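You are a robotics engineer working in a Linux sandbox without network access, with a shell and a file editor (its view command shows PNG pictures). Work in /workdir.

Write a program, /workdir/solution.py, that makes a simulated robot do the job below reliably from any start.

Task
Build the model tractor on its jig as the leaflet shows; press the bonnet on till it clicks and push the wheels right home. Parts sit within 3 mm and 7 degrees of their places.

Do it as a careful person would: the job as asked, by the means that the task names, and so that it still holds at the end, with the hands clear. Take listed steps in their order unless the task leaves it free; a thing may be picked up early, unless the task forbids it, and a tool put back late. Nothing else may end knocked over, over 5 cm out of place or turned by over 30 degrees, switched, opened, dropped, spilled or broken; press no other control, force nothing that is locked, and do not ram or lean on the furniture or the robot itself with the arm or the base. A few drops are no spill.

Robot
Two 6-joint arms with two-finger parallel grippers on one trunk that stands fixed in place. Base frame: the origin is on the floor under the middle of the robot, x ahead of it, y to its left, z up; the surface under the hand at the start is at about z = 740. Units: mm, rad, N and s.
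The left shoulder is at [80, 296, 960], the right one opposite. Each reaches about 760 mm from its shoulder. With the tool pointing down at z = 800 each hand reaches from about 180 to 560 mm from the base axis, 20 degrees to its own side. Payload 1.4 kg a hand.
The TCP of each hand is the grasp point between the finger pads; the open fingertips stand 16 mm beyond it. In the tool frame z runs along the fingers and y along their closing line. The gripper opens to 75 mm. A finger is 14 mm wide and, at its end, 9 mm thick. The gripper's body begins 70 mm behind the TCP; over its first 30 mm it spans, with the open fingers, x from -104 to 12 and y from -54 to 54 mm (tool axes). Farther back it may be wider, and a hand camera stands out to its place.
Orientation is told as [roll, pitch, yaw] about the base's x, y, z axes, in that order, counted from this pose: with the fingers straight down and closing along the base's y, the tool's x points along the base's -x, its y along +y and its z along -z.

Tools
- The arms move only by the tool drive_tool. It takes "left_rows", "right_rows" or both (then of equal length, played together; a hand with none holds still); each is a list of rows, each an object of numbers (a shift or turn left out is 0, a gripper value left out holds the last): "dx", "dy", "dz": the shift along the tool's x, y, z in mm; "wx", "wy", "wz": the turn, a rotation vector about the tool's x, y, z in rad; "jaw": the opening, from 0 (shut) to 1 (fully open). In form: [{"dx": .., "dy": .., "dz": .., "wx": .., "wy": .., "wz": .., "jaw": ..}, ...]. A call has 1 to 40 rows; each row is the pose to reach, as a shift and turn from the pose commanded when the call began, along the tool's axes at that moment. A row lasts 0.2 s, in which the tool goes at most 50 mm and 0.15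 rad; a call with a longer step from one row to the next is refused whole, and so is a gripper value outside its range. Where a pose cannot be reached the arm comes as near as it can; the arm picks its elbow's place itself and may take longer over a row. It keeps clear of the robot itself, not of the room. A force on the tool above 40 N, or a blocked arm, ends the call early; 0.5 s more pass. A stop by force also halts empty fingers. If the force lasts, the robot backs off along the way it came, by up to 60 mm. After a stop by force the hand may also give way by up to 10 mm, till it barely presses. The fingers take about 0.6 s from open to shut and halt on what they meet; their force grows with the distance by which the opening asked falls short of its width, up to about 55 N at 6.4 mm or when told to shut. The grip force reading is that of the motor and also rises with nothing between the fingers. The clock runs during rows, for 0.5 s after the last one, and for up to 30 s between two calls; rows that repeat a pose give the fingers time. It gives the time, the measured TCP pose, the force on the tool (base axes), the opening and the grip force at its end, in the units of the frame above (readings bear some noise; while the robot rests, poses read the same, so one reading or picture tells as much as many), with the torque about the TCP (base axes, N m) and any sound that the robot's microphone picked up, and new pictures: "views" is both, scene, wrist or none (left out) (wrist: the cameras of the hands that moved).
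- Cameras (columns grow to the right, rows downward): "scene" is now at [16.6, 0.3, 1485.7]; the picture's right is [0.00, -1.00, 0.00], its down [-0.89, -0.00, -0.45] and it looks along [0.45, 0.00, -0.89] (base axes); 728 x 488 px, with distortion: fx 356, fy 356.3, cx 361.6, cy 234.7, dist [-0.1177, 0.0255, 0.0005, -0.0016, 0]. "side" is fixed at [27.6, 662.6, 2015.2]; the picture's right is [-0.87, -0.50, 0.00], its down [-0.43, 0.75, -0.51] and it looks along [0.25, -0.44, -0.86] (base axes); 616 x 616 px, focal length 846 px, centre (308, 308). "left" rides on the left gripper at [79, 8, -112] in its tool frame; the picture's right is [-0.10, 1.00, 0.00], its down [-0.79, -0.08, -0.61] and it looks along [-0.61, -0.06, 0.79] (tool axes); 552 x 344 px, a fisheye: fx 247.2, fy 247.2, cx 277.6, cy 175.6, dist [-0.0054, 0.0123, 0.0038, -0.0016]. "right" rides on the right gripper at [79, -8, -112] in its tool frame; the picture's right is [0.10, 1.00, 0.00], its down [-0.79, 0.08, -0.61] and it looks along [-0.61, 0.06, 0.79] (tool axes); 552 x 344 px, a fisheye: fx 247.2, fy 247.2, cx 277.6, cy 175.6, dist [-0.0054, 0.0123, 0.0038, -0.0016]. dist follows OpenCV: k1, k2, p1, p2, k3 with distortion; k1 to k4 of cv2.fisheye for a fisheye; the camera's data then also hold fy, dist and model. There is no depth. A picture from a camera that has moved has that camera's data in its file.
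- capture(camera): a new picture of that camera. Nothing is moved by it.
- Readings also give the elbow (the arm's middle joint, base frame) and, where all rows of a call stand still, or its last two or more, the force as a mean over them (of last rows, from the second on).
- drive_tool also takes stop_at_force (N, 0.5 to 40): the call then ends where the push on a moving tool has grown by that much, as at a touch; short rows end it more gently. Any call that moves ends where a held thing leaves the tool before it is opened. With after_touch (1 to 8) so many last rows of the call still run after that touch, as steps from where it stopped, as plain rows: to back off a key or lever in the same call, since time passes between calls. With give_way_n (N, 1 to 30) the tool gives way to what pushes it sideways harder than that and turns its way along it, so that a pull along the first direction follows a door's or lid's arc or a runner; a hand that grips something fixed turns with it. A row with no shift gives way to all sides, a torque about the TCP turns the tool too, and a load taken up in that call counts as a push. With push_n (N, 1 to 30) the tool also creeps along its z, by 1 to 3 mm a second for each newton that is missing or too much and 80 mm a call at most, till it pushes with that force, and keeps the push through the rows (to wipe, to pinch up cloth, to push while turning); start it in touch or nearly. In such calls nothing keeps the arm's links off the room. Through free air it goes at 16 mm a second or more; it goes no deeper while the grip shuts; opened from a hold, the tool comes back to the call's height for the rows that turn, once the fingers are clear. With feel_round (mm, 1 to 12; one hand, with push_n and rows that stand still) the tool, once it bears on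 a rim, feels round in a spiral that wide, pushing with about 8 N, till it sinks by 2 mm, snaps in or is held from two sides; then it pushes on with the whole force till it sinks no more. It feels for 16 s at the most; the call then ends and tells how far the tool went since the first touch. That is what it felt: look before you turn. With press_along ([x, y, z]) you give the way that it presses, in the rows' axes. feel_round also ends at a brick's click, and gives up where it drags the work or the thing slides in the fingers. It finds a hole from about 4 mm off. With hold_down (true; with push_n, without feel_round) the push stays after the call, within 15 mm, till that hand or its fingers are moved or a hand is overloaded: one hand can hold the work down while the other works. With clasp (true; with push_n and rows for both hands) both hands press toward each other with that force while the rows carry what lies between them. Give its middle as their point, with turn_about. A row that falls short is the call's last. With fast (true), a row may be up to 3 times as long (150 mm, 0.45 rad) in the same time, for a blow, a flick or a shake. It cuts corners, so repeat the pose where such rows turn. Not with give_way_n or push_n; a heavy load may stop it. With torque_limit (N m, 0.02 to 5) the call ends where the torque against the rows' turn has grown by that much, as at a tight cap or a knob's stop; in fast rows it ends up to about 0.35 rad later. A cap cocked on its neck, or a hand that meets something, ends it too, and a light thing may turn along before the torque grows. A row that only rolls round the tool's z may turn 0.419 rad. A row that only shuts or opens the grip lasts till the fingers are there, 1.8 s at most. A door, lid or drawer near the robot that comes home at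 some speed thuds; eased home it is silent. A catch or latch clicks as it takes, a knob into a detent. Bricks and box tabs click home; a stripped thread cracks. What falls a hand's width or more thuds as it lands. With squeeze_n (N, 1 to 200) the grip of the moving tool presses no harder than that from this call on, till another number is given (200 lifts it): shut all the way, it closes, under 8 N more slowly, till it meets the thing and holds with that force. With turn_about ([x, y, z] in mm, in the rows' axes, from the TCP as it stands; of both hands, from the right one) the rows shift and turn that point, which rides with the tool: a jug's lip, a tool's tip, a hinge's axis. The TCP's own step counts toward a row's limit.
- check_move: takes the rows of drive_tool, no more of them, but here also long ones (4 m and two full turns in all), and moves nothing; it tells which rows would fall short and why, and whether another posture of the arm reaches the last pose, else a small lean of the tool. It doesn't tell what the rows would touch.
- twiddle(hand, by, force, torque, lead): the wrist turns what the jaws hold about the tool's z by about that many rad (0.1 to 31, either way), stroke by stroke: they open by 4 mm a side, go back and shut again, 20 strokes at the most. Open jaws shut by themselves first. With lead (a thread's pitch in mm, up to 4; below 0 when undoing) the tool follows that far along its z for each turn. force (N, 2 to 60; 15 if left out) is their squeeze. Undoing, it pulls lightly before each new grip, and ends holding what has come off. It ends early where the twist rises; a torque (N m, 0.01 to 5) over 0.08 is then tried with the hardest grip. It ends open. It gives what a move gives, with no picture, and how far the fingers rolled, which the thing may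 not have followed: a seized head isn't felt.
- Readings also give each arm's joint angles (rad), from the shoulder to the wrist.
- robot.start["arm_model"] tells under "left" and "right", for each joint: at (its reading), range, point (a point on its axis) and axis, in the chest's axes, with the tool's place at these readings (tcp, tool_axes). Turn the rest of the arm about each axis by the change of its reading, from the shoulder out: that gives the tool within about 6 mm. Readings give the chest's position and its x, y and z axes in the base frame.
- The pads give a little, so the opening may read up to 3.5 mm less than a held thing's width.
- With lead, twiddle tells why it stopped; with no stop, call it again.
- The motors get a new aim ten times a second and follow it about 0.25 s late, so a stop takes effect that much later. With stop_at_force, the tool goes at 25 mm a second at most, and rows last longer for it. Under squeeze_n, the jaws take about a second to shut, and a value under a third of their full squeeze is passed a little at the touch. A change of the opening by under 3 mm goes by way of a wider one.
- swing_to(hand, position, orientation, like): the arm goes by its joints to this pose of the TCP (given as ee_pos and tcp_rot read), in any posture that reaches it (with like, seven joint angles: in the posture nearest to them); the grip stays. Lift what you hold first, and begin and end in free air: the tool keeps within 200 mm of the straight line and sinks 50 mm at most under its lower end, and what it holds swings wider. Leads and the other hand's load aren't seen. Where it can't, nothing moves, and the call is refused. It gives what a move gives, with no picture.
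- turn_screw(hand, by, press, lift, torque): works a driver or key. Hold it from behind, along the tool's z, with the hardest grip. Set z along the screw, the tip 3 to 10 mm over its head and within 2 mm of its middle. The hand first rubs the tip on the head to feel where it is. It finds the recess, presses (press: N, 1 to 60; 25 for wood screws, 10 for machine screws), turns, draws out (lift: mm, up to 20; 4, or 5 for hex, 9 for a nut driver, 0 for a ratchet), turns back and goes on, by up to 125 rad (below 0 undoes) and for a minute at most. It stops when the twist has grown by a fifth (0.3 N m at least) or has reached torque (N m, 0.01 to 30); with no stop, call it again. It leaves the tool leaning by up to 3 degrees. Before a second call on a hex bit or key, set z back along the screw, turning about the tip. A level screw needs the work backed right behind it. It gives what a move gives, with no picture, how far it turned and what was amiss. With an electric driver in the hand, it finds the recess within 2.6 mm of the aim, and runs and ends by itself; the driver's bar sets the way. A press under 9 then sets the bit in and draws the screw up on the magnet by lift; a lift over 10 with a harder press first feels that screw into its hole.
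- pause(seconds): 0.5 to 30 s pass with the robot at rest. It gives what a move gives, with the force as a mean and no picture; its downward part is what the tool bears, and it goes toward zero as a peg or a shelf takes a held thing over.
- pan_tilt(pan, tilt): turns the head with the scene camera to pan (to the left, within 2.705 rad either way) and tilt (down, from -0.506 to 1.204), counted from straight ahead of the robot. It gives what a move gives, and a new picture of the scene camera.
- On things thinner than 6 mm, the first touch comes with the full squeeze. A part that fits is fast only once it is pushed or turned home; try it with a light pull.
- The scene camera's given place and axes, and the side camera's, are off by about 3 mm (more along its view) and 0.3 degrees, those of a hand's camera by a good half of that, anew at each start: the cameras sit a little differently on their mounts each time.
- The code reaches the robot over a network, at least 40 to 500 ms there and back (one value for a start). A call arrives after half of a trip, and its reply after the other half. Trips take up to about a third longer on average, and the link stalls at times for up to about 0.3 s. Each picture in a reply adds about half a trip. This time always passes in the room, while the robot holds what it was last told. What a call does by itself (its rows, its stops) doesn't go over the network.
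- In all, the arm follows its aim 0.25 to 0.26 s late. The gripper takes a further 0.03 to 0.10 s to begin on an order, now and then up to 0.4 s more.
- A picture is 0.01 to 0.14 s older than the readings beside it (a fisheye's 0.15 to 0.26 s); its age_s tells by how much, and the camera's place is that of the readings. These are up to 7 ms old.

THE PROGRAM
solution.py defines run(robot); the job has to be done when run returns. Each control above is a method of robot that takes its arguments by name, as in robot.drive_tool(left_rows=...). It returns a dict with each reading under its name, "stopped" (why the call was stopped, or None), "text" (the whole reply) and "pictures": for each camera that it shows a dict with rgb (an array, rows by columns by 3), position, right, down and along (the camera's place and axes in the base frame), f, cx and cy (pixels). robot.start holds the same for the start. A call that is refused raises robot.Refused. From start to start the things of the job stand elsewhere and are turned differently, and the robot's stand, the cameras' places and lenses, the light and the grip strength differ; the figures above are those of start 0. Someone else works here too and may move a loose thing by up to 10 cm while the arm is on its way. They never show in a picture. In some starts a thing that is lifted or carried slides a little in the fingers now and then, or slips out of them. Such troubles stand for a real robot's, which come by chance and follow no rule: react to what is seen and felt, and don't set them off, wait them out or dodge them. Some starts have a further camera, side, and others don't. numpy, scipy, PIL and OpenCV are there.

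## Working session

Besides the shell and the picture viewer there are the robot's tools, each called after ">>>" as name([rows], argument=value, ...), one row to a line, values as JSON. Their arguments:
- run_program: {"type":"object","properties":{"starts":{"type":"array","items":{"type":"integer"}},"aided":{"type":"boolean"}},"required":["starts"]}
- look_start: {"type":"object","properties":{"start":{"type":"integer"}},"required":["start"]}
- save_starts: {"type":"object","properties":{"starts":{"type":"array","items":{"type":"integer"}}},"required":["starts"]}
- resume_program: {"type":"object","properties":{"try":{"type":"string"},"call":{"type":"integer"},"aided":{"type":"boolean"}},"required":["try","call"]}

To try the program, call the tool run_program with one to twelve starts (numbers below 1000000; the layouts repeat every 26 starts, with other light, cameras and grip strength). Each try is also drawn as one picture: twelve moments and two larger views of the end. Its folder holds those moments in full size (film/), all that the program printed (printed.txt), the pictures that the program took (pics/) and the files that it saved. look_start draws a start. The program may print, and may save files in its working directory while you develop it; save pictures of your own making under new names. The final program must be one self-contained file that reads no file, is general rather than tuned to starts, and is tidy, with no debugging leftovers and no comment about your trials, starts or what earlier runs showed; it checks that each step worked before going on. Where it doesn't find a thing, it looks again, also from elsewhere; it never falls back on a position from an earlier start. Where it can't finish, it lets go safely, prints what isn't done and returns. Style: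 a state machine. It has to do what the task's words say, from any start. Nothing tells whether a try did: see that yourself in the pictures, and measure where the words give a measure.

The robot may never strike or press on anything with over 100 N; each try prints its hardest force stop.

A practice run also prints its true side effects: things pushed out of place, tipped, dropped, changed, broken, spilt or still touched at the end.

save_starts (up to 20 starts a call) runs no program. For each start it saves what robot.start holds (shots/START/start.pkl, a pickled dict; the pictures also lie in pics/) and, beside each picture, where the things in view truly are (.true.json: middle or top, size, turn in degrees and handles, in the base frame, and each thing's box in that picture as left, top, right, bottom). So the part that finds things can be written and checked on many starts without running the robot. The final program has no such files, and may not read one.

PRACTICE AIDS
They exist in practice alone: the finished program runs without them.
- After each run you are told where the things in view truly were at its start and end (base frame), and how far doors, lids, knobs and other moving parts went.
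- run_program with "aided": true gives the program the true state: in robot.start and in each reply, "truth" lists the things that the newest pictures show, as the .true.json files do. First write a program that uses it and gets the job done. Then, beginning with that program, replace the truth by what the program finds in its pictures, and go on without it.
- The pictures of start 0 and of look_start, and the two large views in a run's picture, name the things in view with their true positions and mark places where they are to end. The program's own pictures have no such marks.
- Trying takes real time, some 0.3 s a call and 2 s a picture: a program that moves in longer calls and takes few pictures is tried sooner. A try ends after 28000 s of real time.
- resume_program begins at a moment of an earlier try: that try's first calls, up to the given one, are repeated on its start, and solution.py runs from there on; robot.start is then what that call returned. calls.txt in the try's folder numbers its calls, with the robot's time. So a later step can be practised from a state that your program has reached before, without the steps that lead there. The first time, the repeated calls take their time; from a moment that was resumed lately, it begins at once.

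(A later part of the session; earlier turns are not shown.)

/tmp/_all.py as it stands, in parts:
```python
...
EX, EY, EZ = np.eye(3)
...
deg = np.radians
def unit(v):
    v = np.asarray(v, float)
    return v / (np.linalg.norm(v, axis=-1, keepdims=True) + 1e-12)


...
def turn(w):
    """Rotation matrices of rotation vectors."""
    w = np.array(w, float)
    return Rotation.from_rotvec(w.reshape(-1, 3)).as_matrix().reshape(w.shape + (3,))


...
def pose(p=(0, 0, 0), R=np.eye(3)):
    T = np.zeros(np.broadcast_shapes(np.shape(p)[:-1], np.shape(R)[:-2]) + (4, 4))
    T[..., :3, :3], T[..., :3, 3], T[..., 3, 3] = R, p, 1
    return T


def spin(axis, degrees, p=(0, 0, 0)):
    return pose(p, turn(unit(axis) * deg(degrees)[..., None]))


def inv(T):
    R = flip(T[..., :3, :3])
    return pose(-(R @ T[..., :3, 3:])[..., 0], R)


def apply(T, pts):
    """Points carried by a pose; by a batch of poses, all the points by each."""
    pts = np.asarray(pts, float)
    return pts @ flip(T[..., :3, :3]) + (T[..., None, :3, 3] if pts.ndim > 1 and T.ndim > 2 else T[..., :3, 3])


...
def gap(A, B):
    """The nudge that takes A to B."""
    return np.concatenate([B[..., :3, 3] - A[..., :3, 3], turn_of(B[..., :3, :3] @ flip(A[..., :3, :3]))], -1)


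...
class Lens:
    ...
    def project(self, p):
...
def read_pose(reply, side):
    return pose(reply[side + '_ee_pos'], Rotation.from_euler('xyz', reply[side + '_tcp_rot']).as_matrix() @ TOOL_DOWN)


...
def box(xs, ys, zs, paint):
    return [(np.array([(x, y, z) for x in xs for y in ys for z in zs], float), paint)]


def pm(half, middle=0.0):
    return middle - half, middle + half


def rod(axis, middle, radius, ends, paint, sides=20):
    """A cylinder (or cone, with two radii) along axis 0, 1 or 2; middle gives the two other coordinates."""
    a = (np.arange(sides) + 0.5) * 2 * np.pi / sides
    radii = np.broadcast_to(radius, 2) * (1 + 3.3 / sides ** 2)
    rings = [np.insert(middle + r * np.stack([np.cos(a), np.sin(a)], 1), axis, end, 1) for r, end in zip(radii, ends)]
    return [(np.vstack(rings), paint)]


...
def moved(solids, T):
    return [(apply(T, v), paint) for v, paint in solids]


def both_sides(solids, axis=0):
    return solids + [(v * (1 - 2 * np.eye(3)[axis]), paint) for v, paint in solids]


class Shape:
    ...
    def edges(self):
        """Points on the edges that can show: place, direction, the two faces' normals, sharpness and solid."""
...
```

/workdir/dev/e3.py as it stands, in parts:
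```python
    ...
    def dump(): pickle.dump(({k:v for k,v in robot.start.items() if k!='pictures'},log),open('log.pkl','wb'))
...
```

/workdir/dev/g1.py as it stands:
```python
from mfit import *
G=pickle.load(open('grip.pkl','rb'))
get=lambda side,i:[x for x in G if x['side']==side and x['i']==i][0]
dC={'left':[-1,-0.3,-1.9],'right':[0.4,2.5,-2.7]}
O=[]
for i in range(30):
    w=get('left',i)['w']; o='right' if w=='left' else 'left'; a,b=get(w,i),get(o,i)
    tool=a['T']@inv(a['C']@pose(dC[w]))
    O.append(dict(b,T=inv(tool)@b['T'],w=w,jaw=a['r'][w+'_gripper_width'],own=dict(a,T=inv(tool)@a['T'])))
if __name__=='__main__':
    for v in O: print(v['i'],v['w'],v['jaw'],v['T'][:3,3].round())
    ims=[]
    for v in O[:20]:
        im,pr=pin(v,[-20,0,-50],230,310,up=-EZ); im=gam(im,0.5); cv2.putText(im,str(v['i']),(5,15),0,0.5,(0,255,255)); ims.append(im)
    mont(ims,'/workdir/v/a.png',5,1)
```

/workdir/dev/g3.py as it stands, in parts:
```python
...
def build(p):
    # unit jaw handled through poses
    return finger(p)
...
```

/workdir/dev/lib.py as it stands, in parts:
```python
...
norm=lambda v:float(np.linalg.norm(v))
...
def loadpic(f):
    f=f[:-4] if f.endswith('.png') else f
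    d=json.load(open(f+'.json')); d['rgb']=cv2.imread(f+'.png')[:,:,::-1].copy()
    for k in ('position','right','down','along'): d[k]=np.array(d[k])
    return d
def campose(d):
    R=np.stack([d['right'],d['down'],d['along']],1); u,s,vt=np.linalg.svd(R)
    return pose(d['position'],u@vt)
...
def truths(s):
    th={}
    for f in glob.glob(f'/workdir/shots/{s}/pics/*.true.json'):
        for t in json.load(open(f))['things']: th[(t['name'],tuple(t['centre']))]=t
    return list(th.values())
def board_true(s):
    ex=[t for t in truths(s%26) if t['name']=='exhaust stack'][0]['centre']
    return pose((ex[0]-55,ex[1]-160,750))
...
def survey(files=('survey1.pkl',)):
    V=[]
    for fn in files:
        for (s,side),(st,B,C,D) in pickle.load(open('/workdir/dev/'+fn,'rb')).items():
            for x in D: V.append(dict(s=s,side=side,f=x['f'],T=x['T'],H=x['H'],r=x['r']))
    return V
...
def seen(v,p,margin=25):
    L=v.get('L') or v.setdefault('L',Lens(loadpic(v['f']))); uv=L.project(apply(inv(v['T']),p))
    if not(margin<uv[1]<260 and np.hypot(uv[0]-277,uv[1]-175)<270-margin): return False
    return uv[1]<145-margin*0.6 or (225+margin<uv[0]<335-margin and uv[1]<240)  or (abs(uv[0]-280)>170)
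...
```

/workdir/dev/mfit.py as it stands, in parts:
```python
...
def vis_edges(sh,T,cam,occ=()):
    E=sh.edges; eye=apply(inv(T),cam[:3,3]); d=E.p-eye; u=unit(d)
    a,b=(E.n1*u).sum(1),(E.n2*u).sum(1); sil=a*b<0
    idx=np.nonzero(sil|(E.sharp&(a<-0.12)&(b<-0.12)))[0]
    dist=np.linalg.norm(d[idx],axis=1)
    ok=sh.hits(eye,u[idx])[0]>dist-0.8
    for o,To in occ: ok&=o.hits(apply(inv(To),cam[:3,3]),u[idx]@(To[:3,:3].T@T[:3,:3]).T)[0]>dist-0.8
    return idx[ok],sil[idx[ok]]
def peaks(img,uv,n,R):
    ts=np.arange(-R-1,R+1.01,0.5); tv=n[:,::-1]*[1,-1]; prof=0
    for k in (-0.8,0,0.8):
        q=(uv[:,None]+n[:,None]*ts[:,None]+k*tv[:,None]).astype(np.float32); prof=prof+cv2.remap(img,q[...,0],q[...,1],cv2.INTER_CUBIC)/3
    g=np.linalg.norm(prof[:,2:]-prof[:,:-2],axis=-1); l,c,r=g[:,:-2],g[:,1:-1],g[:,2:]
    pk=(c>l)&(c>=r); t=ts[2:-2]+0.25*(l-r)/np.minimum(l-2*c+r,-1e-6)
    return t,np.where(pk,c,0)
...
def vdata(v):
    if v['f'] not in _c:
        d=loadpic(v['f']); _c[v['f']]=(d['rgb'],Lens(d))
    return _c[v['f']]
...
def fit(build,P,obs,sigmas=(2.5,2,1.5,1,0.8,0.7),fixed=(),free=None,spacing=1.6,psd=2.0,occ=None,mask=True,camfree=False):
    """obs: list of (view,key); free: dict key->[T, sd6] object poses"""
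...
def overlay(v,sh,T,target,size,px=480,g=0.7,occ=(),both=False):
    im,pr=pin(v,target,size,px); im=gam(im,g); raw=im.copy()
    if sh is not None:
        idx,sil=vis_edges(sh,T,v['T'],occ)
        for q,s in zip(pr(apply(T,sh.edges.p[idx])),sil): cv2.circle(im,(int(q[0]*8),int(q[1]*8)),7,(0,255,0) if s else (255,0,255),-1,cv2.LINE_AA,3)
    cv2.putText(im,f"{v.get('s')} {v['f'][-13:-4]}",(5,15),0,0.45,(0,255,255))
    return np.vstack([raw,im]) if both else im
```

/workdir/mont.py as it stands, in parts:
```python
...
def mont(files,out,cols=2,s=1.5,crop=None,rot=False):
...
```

View /workdir/v/a.png

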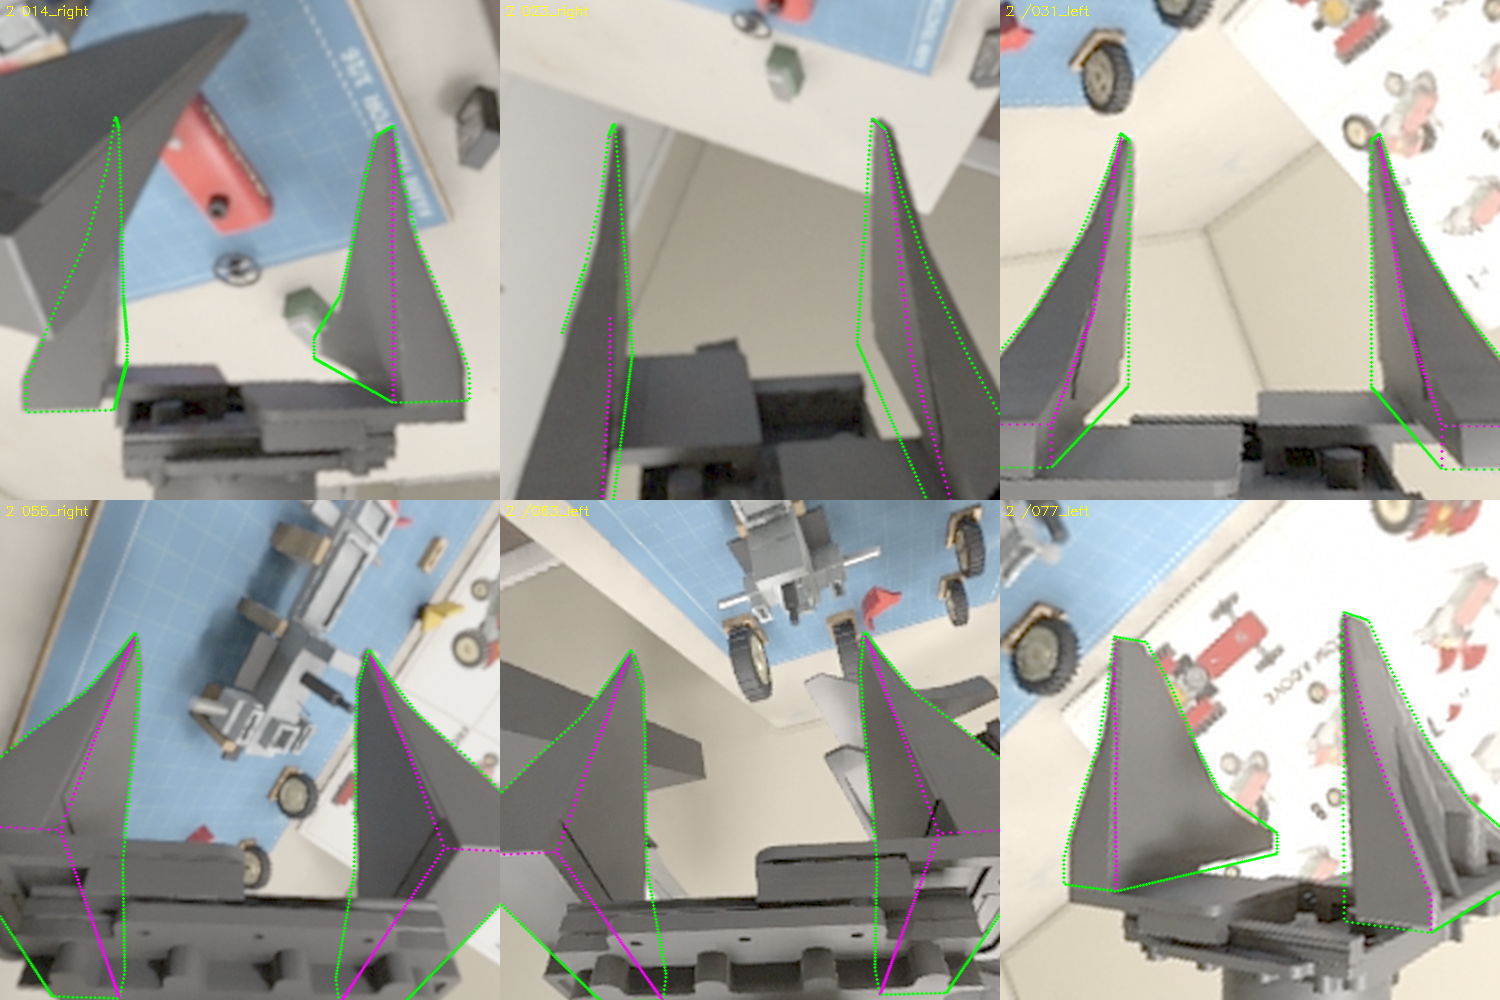

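```bash
cd /workdir/dev && cat > g4.py <<'E'
from g1 import *
def finger(p):
    sec=[(p.z0,p.a0,p.b0,p.i0,p.t0),(0,p.a1,p.b1,p.i1,p.t1),(-20,p.a2,p.b2,p.i2,p.t2),(-37,p.a3,p.b3,p.i3,p.t3),(p.z4,p.a4,p.b4,p.i4,p.t4),(p.z5,p.a4,p.b4,p.i4,p.t4)]
    ring=lambda s:[(x,y,s[0]) for x in s[1:3] for y in s[3:5]]
    return [(np.array(ring(a)+ring(b),float),'finger') for a,b in zip(sec,sec[1:])]
P=dict(z0=14.8,a0=-6,b0=5.5,t0=2.5,a1=-18.5,b1=6,t1=4.7,a2=-35,b2=6,t2=9.3,a3=-51,b3=6,t3=17,z4=-56,a4=-75,b4=6,t4=24.3,z5=-65,i0=0.3,i1=0.8,i2=1.5,i3=2,i4=2.5)
def hand(p,w): return both_sides(moved(finger(p),pose((0,w/2,0))),1)
own=[]; free={k:[np.eye(4),np.array([0.7]*3+[0.003]*3)] for k in ('left','right')}
for s in range(20):
    st=pickle.load(open(f'/workdir/shots/{s}/start.pkl','rb'))
    for side in ('left','right'):
        f=f'/workdir/shots/{s}/pics/000_{side}.png'; C=inv(read_pose(st,side))@campose(loadpic(f))
        if st[side+'_gripper_width']>74: own.append((dict(f=f,T=C,side=side,s=s),(s,side))); free[(s,side)]=[np.eye(4),np.array([1.7]*3+[0.002]*3)]
obs=[(v,v['w']) for v in O if v['jaw']>50]+[(v['own'],v['w']) for v in O if v['jaw']>50][:4]+own
Q=fit(lambda p:hand(p,75),P,obs,free=free,sigmas=(4,3,2,2,1.5,1.2,1,1,0.8,0.8),spacing=2,mask=False,fixed=('a4','z5'),psd=0.7)
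g=np.array([gap(np.eye(4),free[k][0])*[1,1,1,57,57,57] for k in free]); print(g[:2],g[2:].mean(0),g[2:].std(0),g[2:8])
sh=Shape(hand(SimpleNamespace(**Q),75),1.5)
mont([overlay(v,sh,free[k][0],[-10,0,-20],150,500,0.5) for v,k in obs[2:4]+obs[-4:]],'/workdir/v/a.png',3,1)
E
python3 g4.py
```

```text
pts 31192 w 0.43 rms 0.64 z0=13.68? a0=-6.42? b0=5.92 t0=2.36 a1=-20.3? b1=10.37 t1=0.69 a2=-34.94? b2=5.77 t2=9.41 a3=-50.56? b3=5.84 t3=17.18 z4=-57.52 b4=6.51 t4=24.25 i0=0.18 i1=0.67 i2=1.07 i3=2.21 i4=4.1
[[-0.16  0.16  1.47 -0.16  0.1   0.11]
 [ 0.04 -0.11  0.79  0.16 -0.06 -0.06]] [ 0.17 -0.11  1.4   0.   -0.    0.01] [1.56 1.19 1.3  0.02 0.01 0.02] [[-0.72 -1.3   0.09 -0.03 -0.01  0.04]
 [-1.47  0.88  2.31  0.03  0.02 -0.02]
 [ 0.33 -0.82  2.77 -0.01 -0.    0.04]
 [ 1.57  0.3   2.63  0.03  0.01 -0.02]
 [-1.45  0.92  2.58 -0.02  0.03  0.03]
 [ 1.02 -0.43  1.96  0.01 -0.01  0.01]]
```

View /workdir/v/a.png

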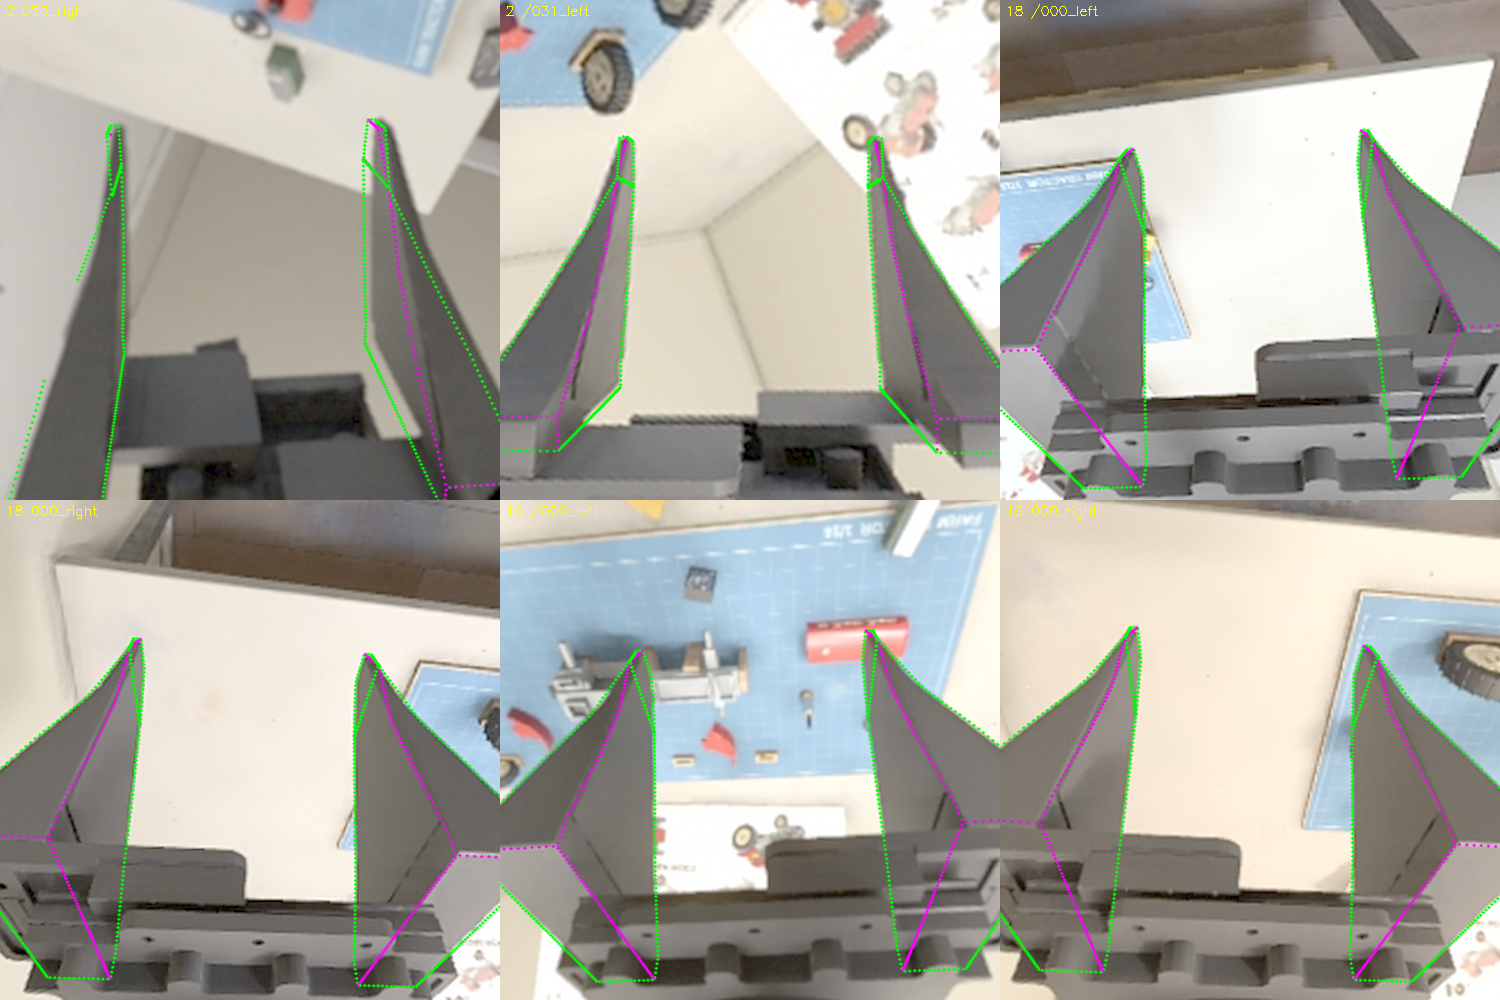

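```bash
cd /workdir/dev && sed -i 's/p.b[0-4]/p.b0/g; s/(0,p.a1/(1,p.a1/; s/(-20,p.a2/(-19,p.a2/; s/(-37,p.a3/(-36,p.a3/; s/z0=14.8/z0=15.3/; s/z4=-56,/z4=-56.1,/; s/fixed=(.a4.,.z5.)/fixed=("a4","z5","b1","b2","b3","b4")/' g4.py && python3 g4.py
cat > m_parts.py <<'E'
from mfit import *
def prism(outline,axis,ends,paint):
    return [(np.vstack([np.insert(np.array(outline,float),axis,e,1) for e in ends]),paint)]
def tube(axis,middle,inner,outer,ends,paint,sides=12):
    a=(np.arange(sides+1)+0.5)*2*np.pi/sides; ring=np.stack([np.cos(a),np.sin(a)],1)*(1+3.3/sides**2)
    return [s for i in range(sides) for s in prism([middle+r*ring[k] for r in (inner,outer) for k in (i,i+1)],axis,ends,paint)]
def bonnet(p):
    roof=[(s*x,z) for x,z in ((p.w,p.h0),(p.w*0.85,p.h1),(p.w*0.5,p.h2),(p.w*0.17,p.h3)) for s in (-1,1)]
    v=[(x,y,z) for x,z in roof for y in (p.y0,p.y1-p.bev)]+[(x,y,p.hu) for x in pm(p.w) for y in (p.y0,p.y1)]+[(x,p.y1,p.h0+(z-p.h0)*p.k/10) for x,z in roof]
    return [(np.array(v),'red')]+both_sides(box((p.w-p.t,p.w),(p.y0,p.y1),(0,p.hu),'red'))+box(pm(p.w-p.t),(p.y1-2,p.y1),(p.nz,p.hu),'red')+tube(2,(0,p.sy),p.si,p.so,(p.h2,p.sz),'black')+rod(2,(0,p.cy),p.cr,(p.h2,p.cz),'steel',12)
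def engine(p): return box(pm(p.w),pm(p.l),(0,p.h),'green')+box(pm(p.w2),pm(p.l2),(p.h,p.h2),'steel')
def radiator(p): return box(pm(p.w),pm(p.l),(0,p.h),'black')
def steering(p):
    s=tube(2,(0,0),p.bi,p.bo,(0,p.h),'black')+tube(2,(0,0),p.ri,p.ro,(p.z0,p.z1),'black',20)
    return s
def seat(p):
    s=box(pm(p.pw),pm(p.pl),(0,p.pz),'black')+box(pm(p.w),(p.y0,p.y1),(p.pz,p.z1),'yellow')
    return s+prism([(p.b0,p.z1),(p.b1,p.z1),(p.b2,p.z2),(p.b3,p.z3)],0,pm(p.w2),'yellow')
def exhaust(p): return rod(2,(0,0),p.r0,(0,p.z0),'steel',12)+rod(2,(0,0),p.r1,(p.z0,p.z1),'steel',16)+rod(2,(0,0),p.r2,(p.z1,p.z2),'black',12)+tube(2,(0,0),p.hi,p.ho,(0,p.hz),'wood')
def mudguard(p):
    a=np.linspace(-1,1,9)*p.a/100; arc=lambda r:np.stack([r*np.sin(a),p.c+r*np.cos(a)],1); o,i=arc(p.ro),arc(p.ri)
    s=box(pm(p.tt),pm(p.tw),(0,p.tz),'red')+prism([(-p.fw,p.tz),(p.fw,p.tz),*arc(p.rp)],0,(p.p0,p.p1),'red')
    for k in range(8): s+=prism([o[k],o[k+1],i[k],i[k+1]],0,(p.f0,p.f1),'red')
    return s
def wheel(p):
    s=rod(0,(0,0),p.r,pm(p.t),'black',28)+rod(0,(0,0),p.rr,pm(p.t+0.05),'cream',24)+rod(0,(0,0),p.hr,pm(p.t+0.1),'x',12)
    return s
M={'bonnet':(bonnet,dict(w=18.3,h0=15,h1=18,h2=21,h3=22,y0=-46,y1=46,bev=4,hu=13,k=3,t=2,nz=4,sy=19,si=3.5,so=7,sz=32,cy=-28,cr=3.8,cz=24)),
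'engine block':(engine,dict(w=11,l=24,h=23,w2=8,l2=21,h2=31)),'radiator':(radiator,dict(w=12,l=6,h=40)),
'steering wheel':(steering,dict(bi=3.3,bo=6.3,h=12,ri=14,ro=16.7,z0=8,z1=11)),
'tractor seat':(seat,dict(pw=7,pl=7,pz=14,w=14,y0=-12,y1=12,z1=19,b0=-13,b1=-8,b2=-15,z2=37,b3=-10,z3=38,w2=14)),
'exhaust stack':(exhaust,dict(r0=3,z0=10,r1=6,z1=34,r2=2.5,z2=52,hi=4,ho=7.3,hz=7)),
'mudguard':(mudguard,dict(a=70,c=-9,ro=50,ri=47.5,rp=48.5,tt=2,tw=9,tz=10,fw=12,p0=-1.2,p1=1.2,f0=-1.2,f1=17)),
'big rear wheel':(wheel,dict(r=41,t=11,rr=26,hr=3.8)),'small front wheel':(wheel,dict(r=23,t=6.5,rr=15,hr=3))}
if __name__=='__main__':
    V=survey(); CH=pickle.load(open('chassisP.pkl','rb')); import m_chassis; ch=Shape(m_chassis.build(SimpleNamespace(**CH)),3)
    try: R=pickle.load(open('partsP.pkl','rb'))
    except: R={}
    ims=[]
    for name in sys.argv[1:]:
        name=[k for k in M if k.startswith(name)][0]; build,P=M[name]; sh=Shape(build(SimpleNamespace(**P))); obs=[]; free={}
        for s in (0,2,5,12):
            for i,t in enumerate([t for t in truths(s) if t['name']==name]):
                c=np.array(t['centre'])-board_true(s)[:3,3]; Rm=spin(EZ,t['yaw']-90+(180 if name in('bonnet',) and 0 else 0))
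                if 'wheel' in name and 'steer' not in name: Rm=np.eye(4); c=c+[0,0,0.3]
                elif name=='mudguard':
                    if t['tilt']!=90: continue
                    Rm=None
                elif t['tilt']: continue
                vs=[v for v in V if v['s']==s and seen(v,c,12) and norm(v['T'][:3,3]-c)<290]
                if not vs: continue
                cands=[Rm,Rm@spin(EZ,180)] if Rm is not None else [spin(EZ,t['yaw']+a)@spin(EY,-90) for a in (90,-90)]
                def sc(T):
                    tot=0
                    for v in vs[:6]:
                        rgb,L=vdata(v); idx,sil=vis_edges(sh,T,v['T']); M_=inv(v['T'])@T; uv=L.project(apply(M_,sh.edges.p[idx])); n=unit(L.project(apply(M_,sh.edges.p[idx]+0.1*sh.edges.t[idx]))-uv)[:,::-1]*[1,-1]
                        t_,st=peaks(rgb.astype(np.float32),uv,n,3); tot+=(np.clip(st/40,0,1)*np.exp(-t_**2/4)).max(1).mean()
                    return tot
                Ts=[pose(c)@Q@pose(-sh.middle) for Q in cands]; T=max(Ts,key=sc); print(s,t['yaw'],len(vs),[round(sc(T),2) for T in Ts])
                if name!='mudguard' and not ('wheel' in name and 'steer' not in name): T[2,3]=0 if c[2]-sh.middle[2]>-5 else -10
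                sd=np.array([1,1,0.01,1e-4,1e-4,0.02])
                if name=='mudguard': T[2,3]=1.6; sd=np.array([1,1,0.3,0.02,0.02,0.02])
                if 'wheel' in name and 'steer' not in name: sd=np.array([1,1,0.5,1e-4,0.02,0.02])
                free[(s,i)]=[T,sd]; obs+=[(v,(s,i)) for v in vs]
        Q=fit(build,P,obs,free=free,sigmas=(2,2,1.5,1.2,1,1,0.8,0.7,0.7),occ=lambda v:[(ch,np.eye(4))],psd=1.5); R[name]=(Q,free)
        for k in free: print(k,free[k][0][:3,3],np.degrees(np.arccos(free[k][0][2,:3])))
        sh=Shape(build(SimpleNamespace(**Q)),1.2); obs.sort(key=lambda o:norm(o[0]['T'][:3,3]-free[o[1]][0][:3,3]))
        ims+=[overlay(v,sh,free[k][0],apply(free[k][0],sh.middle),sh.radius*2.2,380) for v,k in obs[:8:2]]
    pickle.dump(R,open('partsP.pkl','wb')); mont(ims,'/workdir/v/a.png',4,1)
E
python3 m_parts.py bonnet tractor mudguard
```

```text
pts 27042 w 0.48 rms 0.57 z0=13.05 a0=-5.52? b0=5.89 t0=2.41 a1=-17.14? t1=4.25 a2=-34.3? t2=8.87 a3=-50.02? t3=16.7 z4=-57.03 t4=24.55 i0=-0.12 i1=-0.02 i2=1.08 i3=2.17 i4=4.15
[[-0.    0.15  1.31 -0.17  0.08  0.12]
 [ 0.11 -0.12  0.71  0.15 -0.14 -0.11]] [ 0.21 -0.1   1.43  0.   -0.01  0.01] [1.59 1.21 1.3  0.03 0.01 0.02] [[-0.74 -1.34  0.24 -0.04 -0.02  0.04]
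 [-1.47  0.93  2.48  0.03  0.   -0.02]
 [ 0.42 -0.85  2.64 -0.01 -0.01  0.04]
 [ 1.63  0.33  2.71  0.03 -0.01 -0.02]
 [-1.45  0.89  2.67 -0.03  0.02  0.03]
 [ 1.17 -0.43  1.5   0.02 -0.02  0.  ]]
0 93.0 4 [np.float64(2.03), np.float64(2.56)]
2 -90.0 11 [np.float64(3.47), np.float64(4.25)]
5 -90.0 13 [np.float64(3.11), np.float64(4.13)]
12 34.0 15 [np.float64(3.71), np.float64(4.64)]
pts 13152 w 0.51 rms 0.33 w=18.02 h0=15.65 h1=19.25 h2=21.51? h3=22.29? y0=-45.67? y1=46.04? bev=3.77 hu=14.73? k=3.68? t=1.57? nz=4.19? sy=17.12? si=3.29 so=6.47 sz=31.57 cy=-28.73? cr=3.18 cz=23.6?
(0, 0) [-36.07 296.64   0.  ] [90. 90.  0.]
(2, 0) [-15.18 205.39  -0.  ] [90. 90.  0.]
(5, 0) [-15.08 205.39   0.  ] [90. 90.  0.]
(12, 0) [ -5.84 228.99   0.  ] [90. 90.  0.]
0 35.0 6 [np.float64(3.13), np.float64(4.48)]
12 81.0 3 [np.float64(1.41), np.float64(2.34)]
pts 1315 w 0.54 rms 0.39 pw=6.37? pl=6.83? pz=15.34? w=13.56 y0=-12.31? y1=11.76? z1=18.23? b0=-13.59? b1=-9.18? b2=-14.36? z2=36.41? b3=-9.2? z3=36.61? w2=13.26?
(0, 0) [-138.32  199.21  -10.  ] [90. 90.  0.]
(12, 0) [188.32 231.78  -0.  ] [90. 90.  0.]
0 -148.0 1 [np.float64(0.87), np.float64(0.34)]
0 -140.0 1 [np.float64(0.9), np.float64(0.47)]
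2 3.0 5 [np.float64(4.32), np.float64(1.63)]
2 -98.0 6 [np.float64(3.74), np.float64(1.15)]
5 98.0 6 [np.float64(5.17), np.float64(1.81)]
12 92.0 10 [np.float64(4.94), np.float64(2.54)]
12 -167.0 4 [np.float64(3.44), np.float64(1.02)]
pts 6761 w 0.53 rms 0.36 a=70.28? c=-9.02? ro=48.95? ri=48.4? rp=48.78? tt=1.9? tw=8.77 tz=10.36 fw=11.68? p0=-0.57? p1=2.4? f0=-2.31? f1=15.34?
(0, 0) [160.96 216.54   1.62] [ 0.66 90.2  89.37]
(0, 1) [163.1  127.44   1.6 ] [ 0.08 90.08 90.01]
(2, 0) [ 44.84 136.04   1.59] [ 0.13 89.97 90.13]
(2, 1) [  83.21 -223.33    1.79] [ 0.07 89.93 89.98]
(5, 1) [-108.81   38.17    1.63] [ 0.29 90.28 90.09]
(12, 0) [-129.42  247.77    1.58] [ 0.44 89.72 90.33]
(12, 1) [  81.24 -154.25    1.57] [ 0.23 89.83 90.15]
```

View /workdir/v/a.png

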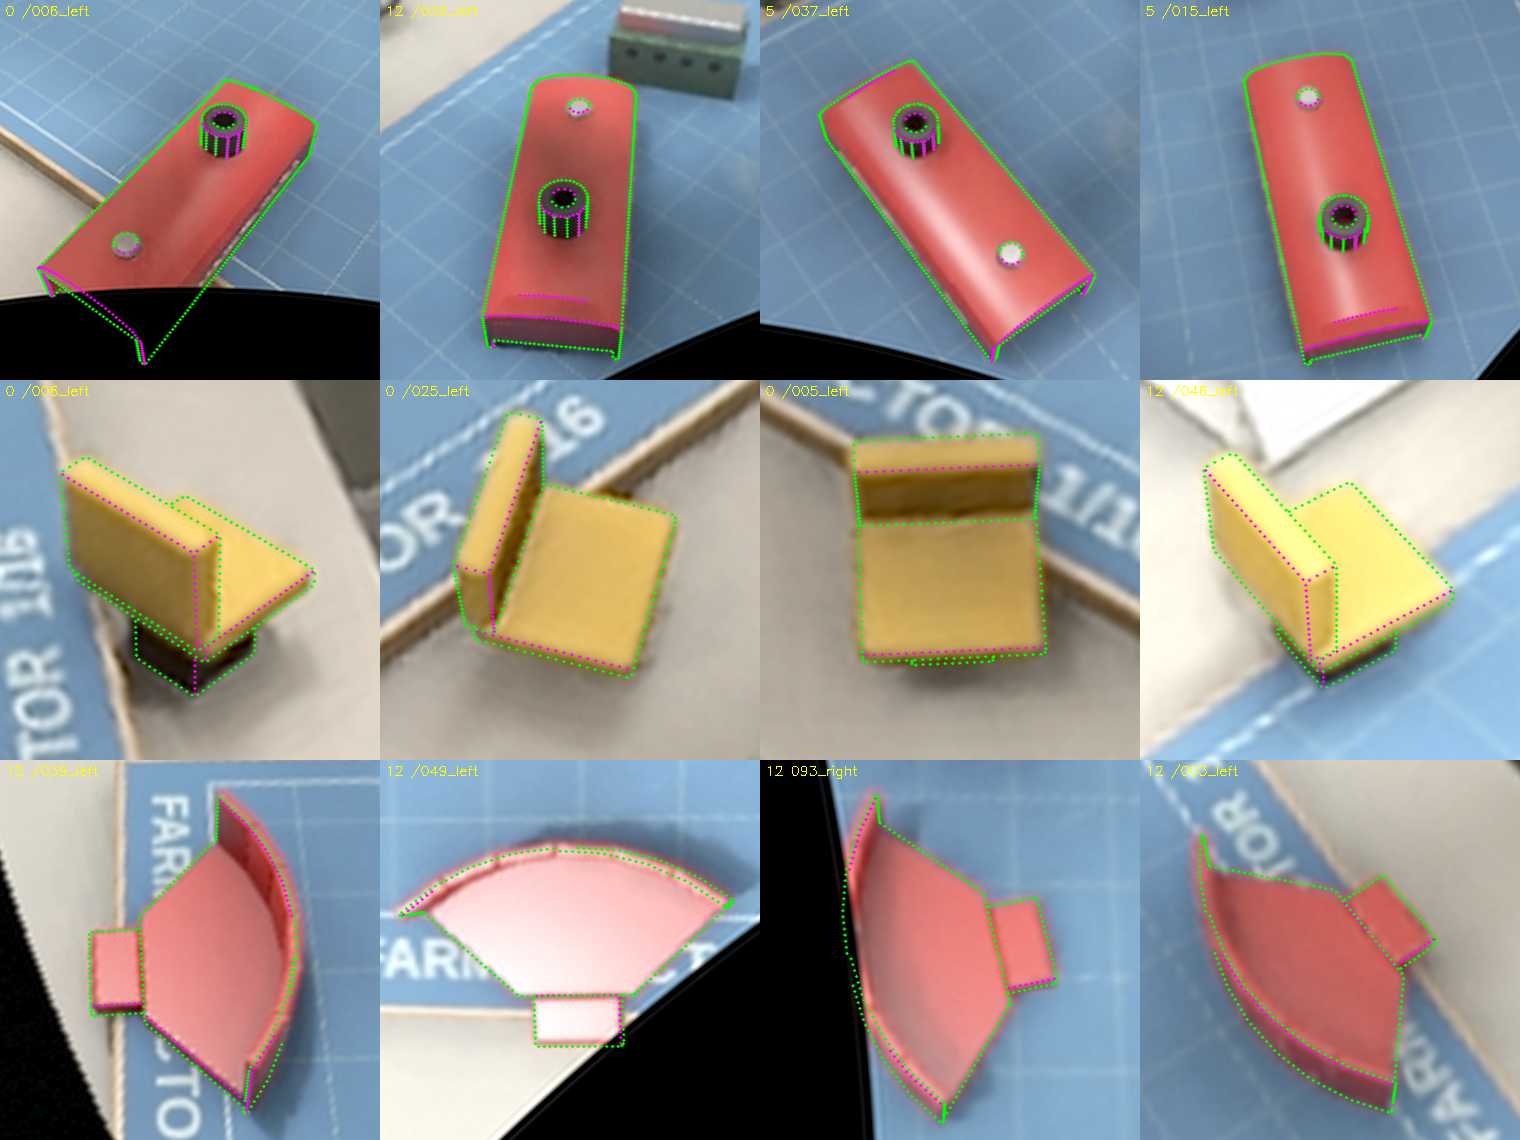

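```bash
cd /workdir/dev && cat > t12.py <<'E'
from mfit import *
V=survey(); ims=[]
def sides(name,size,axis,ss,k=3):
    for sign in (1,-1):
        c_=[]
        for s in ss:
            for t in [t for t in truths(s) if t['name']==name]:
                c=np.array(t['centre'])-board_true(s)[:3,3]; n=turn([0,0,deg(t['yaw'])])@axis*sign if 'wheel' not in name else EX*sign
                for v in V:
                    if v['s']==s and seen(v,c,12):
                        d=v['T'][:3,3]-c; c_.append((unit(d)@n/norm(d),v,c))
        for sc,v,c in sorted(c_,key=lambda x:-x[0])[:k]: ims.append(overlay(v,None,None,c,size,255,0.6))
sides('engine block',70,EY,(2,5,12)); sides('radiator',60,EX,(0,2,5)); sides('big rear wheel',110,EX,(0,2,5,12)); sides('small front wheel',70,EX,(0,2,5,12))
mont(ims,'/workdir/v/a.png',6,1)
E
python3 t12.py
```

```text
(no output)
```

View /workdir/v/a.png

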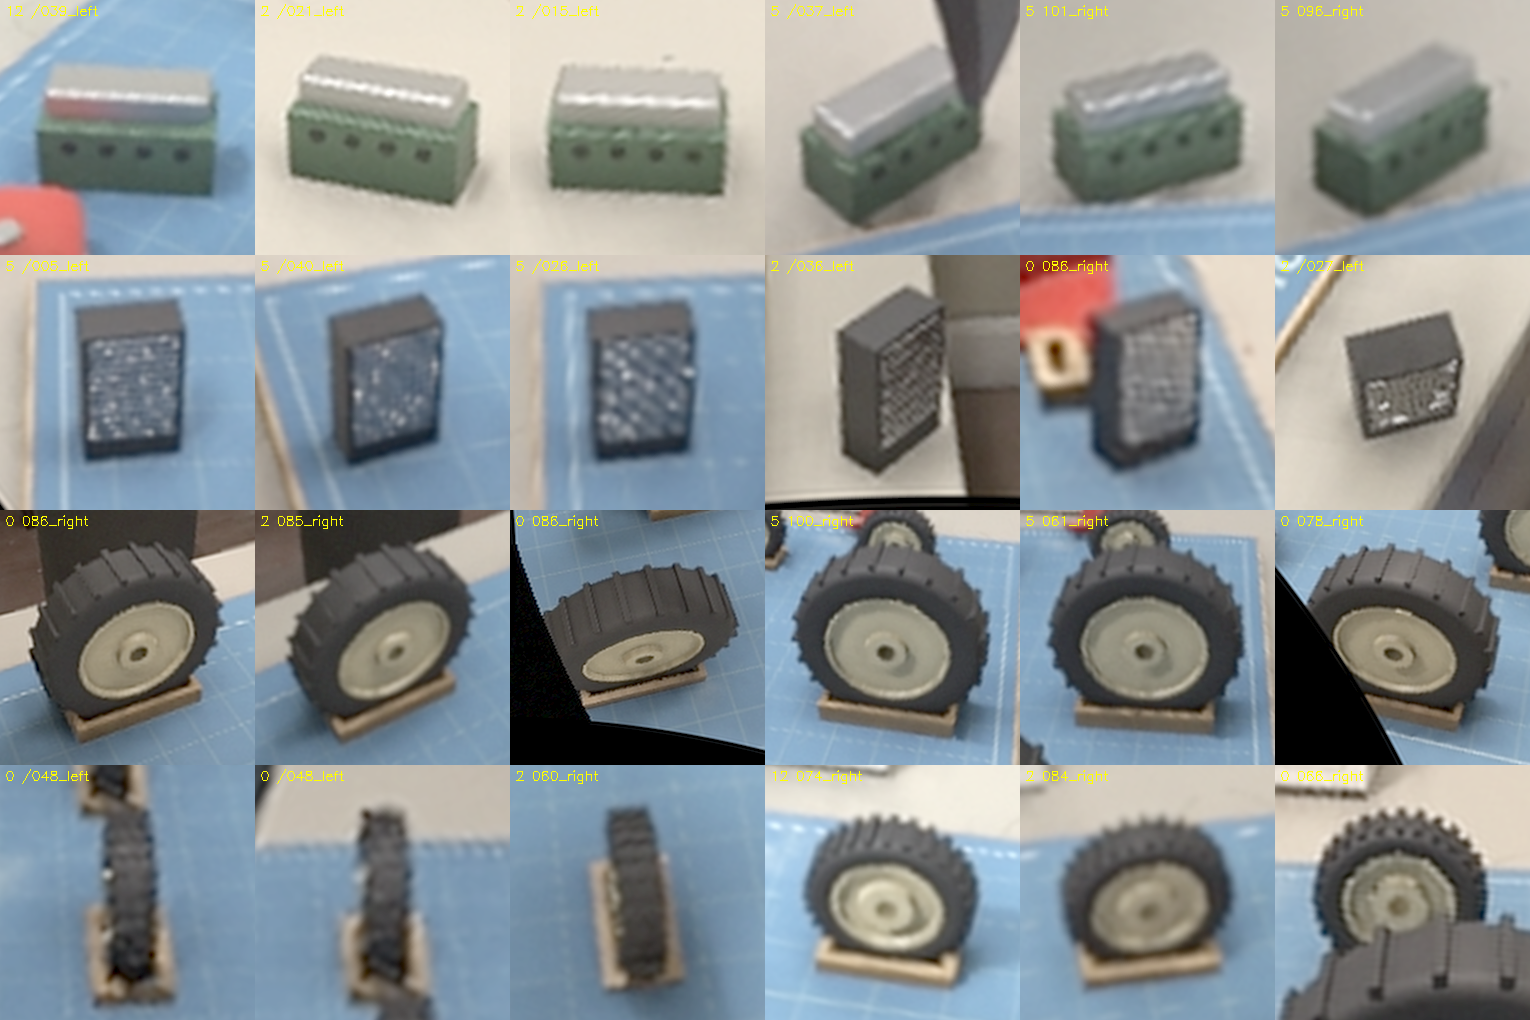

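```bash
cd /workdir/dev && python3 - <<'E'
s=open('m_parts.py').read()
s=s.replace("""    s=rod(0,(0,0),p.r,pm(p.t),'black',28)+rod(0,(0,0),p.rr,pm(p.t+0.05),'cream',24)+rod(0,(0,0),p.hr,pm(p.t+0.1),'x',12)""",
"""    s=rod(0,(0,0),p.r,pm(p.t),'black',28)+rod(0,(0,0),p.rr,pm(p.t+0.02),'cream',24)+rod(0,(0,0),p.hr,pm(p.t+0.04),'x',12)""")
s=s.replace("o,i=arc(p.ro),arc(p.ri)","o,i=arc(p.ro),arc(p.ro-2.2)").replace("*arc(p.rp)]","*arc(p.ro-1)]").replace("(p.p0,p.p1)","pm(p.p1)").replace("(p.f0,p.f1)","(-p.p1,p.f1)").replace("ri=47.5,rp=48.5,","").replace("p0=-1.2,","").replace("f0=-1.2,","").replace("p1=1.2","p1=1.5")
s=s.replace("print(s,t['yaw'],len(vs),[round(sc(T),2) for T in Ts])","pass").replace("T[2,3]=1.6;","T[2,3]=2;")
open('m_parts.py','w').write(s)
E
python3 m_parts.py engine radi steer exh && cp ../v/a.png ../v/b.png && python3 m_parts.py big small mud
```

```text
pts 3080 w 0.50 rms 0.40 w=10.86 l=23.71 h=21.06? w2=6.65 l2=20.97 h2=30.1
(2, 0) [ -6.44 367.55 -10.  ] [90. 90.  0.]
(5, 0) [ -1.87 338.23 -10.  ] [90. 90.  0.]
(12, 0) [ 75.64 245.5    0.  ] [90. 90.  0.]
pts 1072 w 0.49 rms 0.31 w=11.84 l=5.83 h=39.07?
(0, 0) [160.66  74.7    0.  ] [90. 90.  0.]
(2, 0) [-158.12  235.65  -10.  ] [90. 90.  0.]
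(5, 0) [120.97 283.35   0.  ] [90. 90.  0.]
pts 2527 w 0.48 rms 0.41 bi=3.32? bo=6.29 h=11.52? ri=14.64 ro=16.59 z0=8.28? z1=10.45?
(2, 0) [ 14.81 292.53  -0.  ] [90. 90.  0.]
(5, 0) [107.71 229.61   0.  ] [90. 90.  0.]
pts 6002 w 0.39 rms 0.38 r0=3.09? z0=9.61? r1=5.72 z1=33.32? r2=2.34 z2=51.5? hi=4.22? ho=7.83 hz=7.69?
(0, 0) [ 54.74 159.6    0.  ] [90. 90.  0.]
(2, 0) [ 54.72 159.63   0.  ] [90. 90.  0.]
(5, 0) [ 54.69 159.65   0.  ] [90. 90.  0.]
(12, 0) [ 54.69 159.64  -0.  ] [90. 90.  0.]
pts 34430 w 0.42 rms 0.54 r=41.18 t=9.89 rr=26.62 hr=3.94
(0, 0) [ -80.09 -189.39   40.88] [89.52 90.    0.48]
(0, 1) [  19.75 -249.34   40.65] [89.92 90.    0.08]
(2, 0) [ -80.05 -189.64   40.71] [90.29 90.    0.29]
(2, 1) [  19.76 -249.58   40.42] [90.11 90.    0.11]
(5, 0) [ -79.91 -189.45   40.65] [90.28 90.    0.28]
(5, 1) [  19.5  -249.45   41.04] [89.76 90.    0.24]
(12, 0) [ -79.92 -189.71   40.62] [90.23 90.    0.23]
(12, 1) [  19.66 -249.48   40.65] [89.92 90.    0.08]
pts 5029 w 0.42 rms 0.43 r=23.24 t=5.64 rr=15.51 hr=3.1?
(0, 0) [ 134.13 -134.94   24.15] [89.61 90.    0.39]
(0, 1) [ 134.18 -229.57   24.15] [90.22 90.    0.22]
(2, 0) [ 134.36 -134.84   24.14] [90.22 90.    0.22]
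(2, 1) [ 134.03 -229.6    24.14] [89.48 90.    0.52]
(5, 0) [ 134.09 -134.69   24.19] [90.3 90.   0.3]
(5, 1) [ 134.3  -229.71   24.11] [89.78 90.    0.22]
(12, 0) [ 134.14 -134.75   24.16] [89.72 90.    0.28]
(12, 1) [ 134.11 -229.42   24.1 ] [90.34 90.    0.34]
pts 6699 w 0.53 rms 0.33 a=69.76? c=-9.0? ro=49.48? tt=1.66? tw=8.81 tz=10.4 fw=11.79? p1=1.84 f1=16.51?
(0, 0) [160.62 216.45   1.96] [ 0.33 89.78 90.24]
(0, 1) [163.02 127.22   2.  ] [ 0.16 89.89 90.12]
(2, 0) [ 44.76 135.87   2.03] [ 0.3  90.27 90.13]
(2, 1) [  83.61 -223.27    2.04] [ 0.2  90.13 89.85]
(5, 1) [-108.94   38.03    2.02] [ 0.06 90.02 89.94]
(12, 0) [-129.28  247.81    2.1 ] [ 0.34 90.27 90.2 ]
(12, 1) [  81.38 -154.19    2.01] [ 0.18 89.83 90.04]
```

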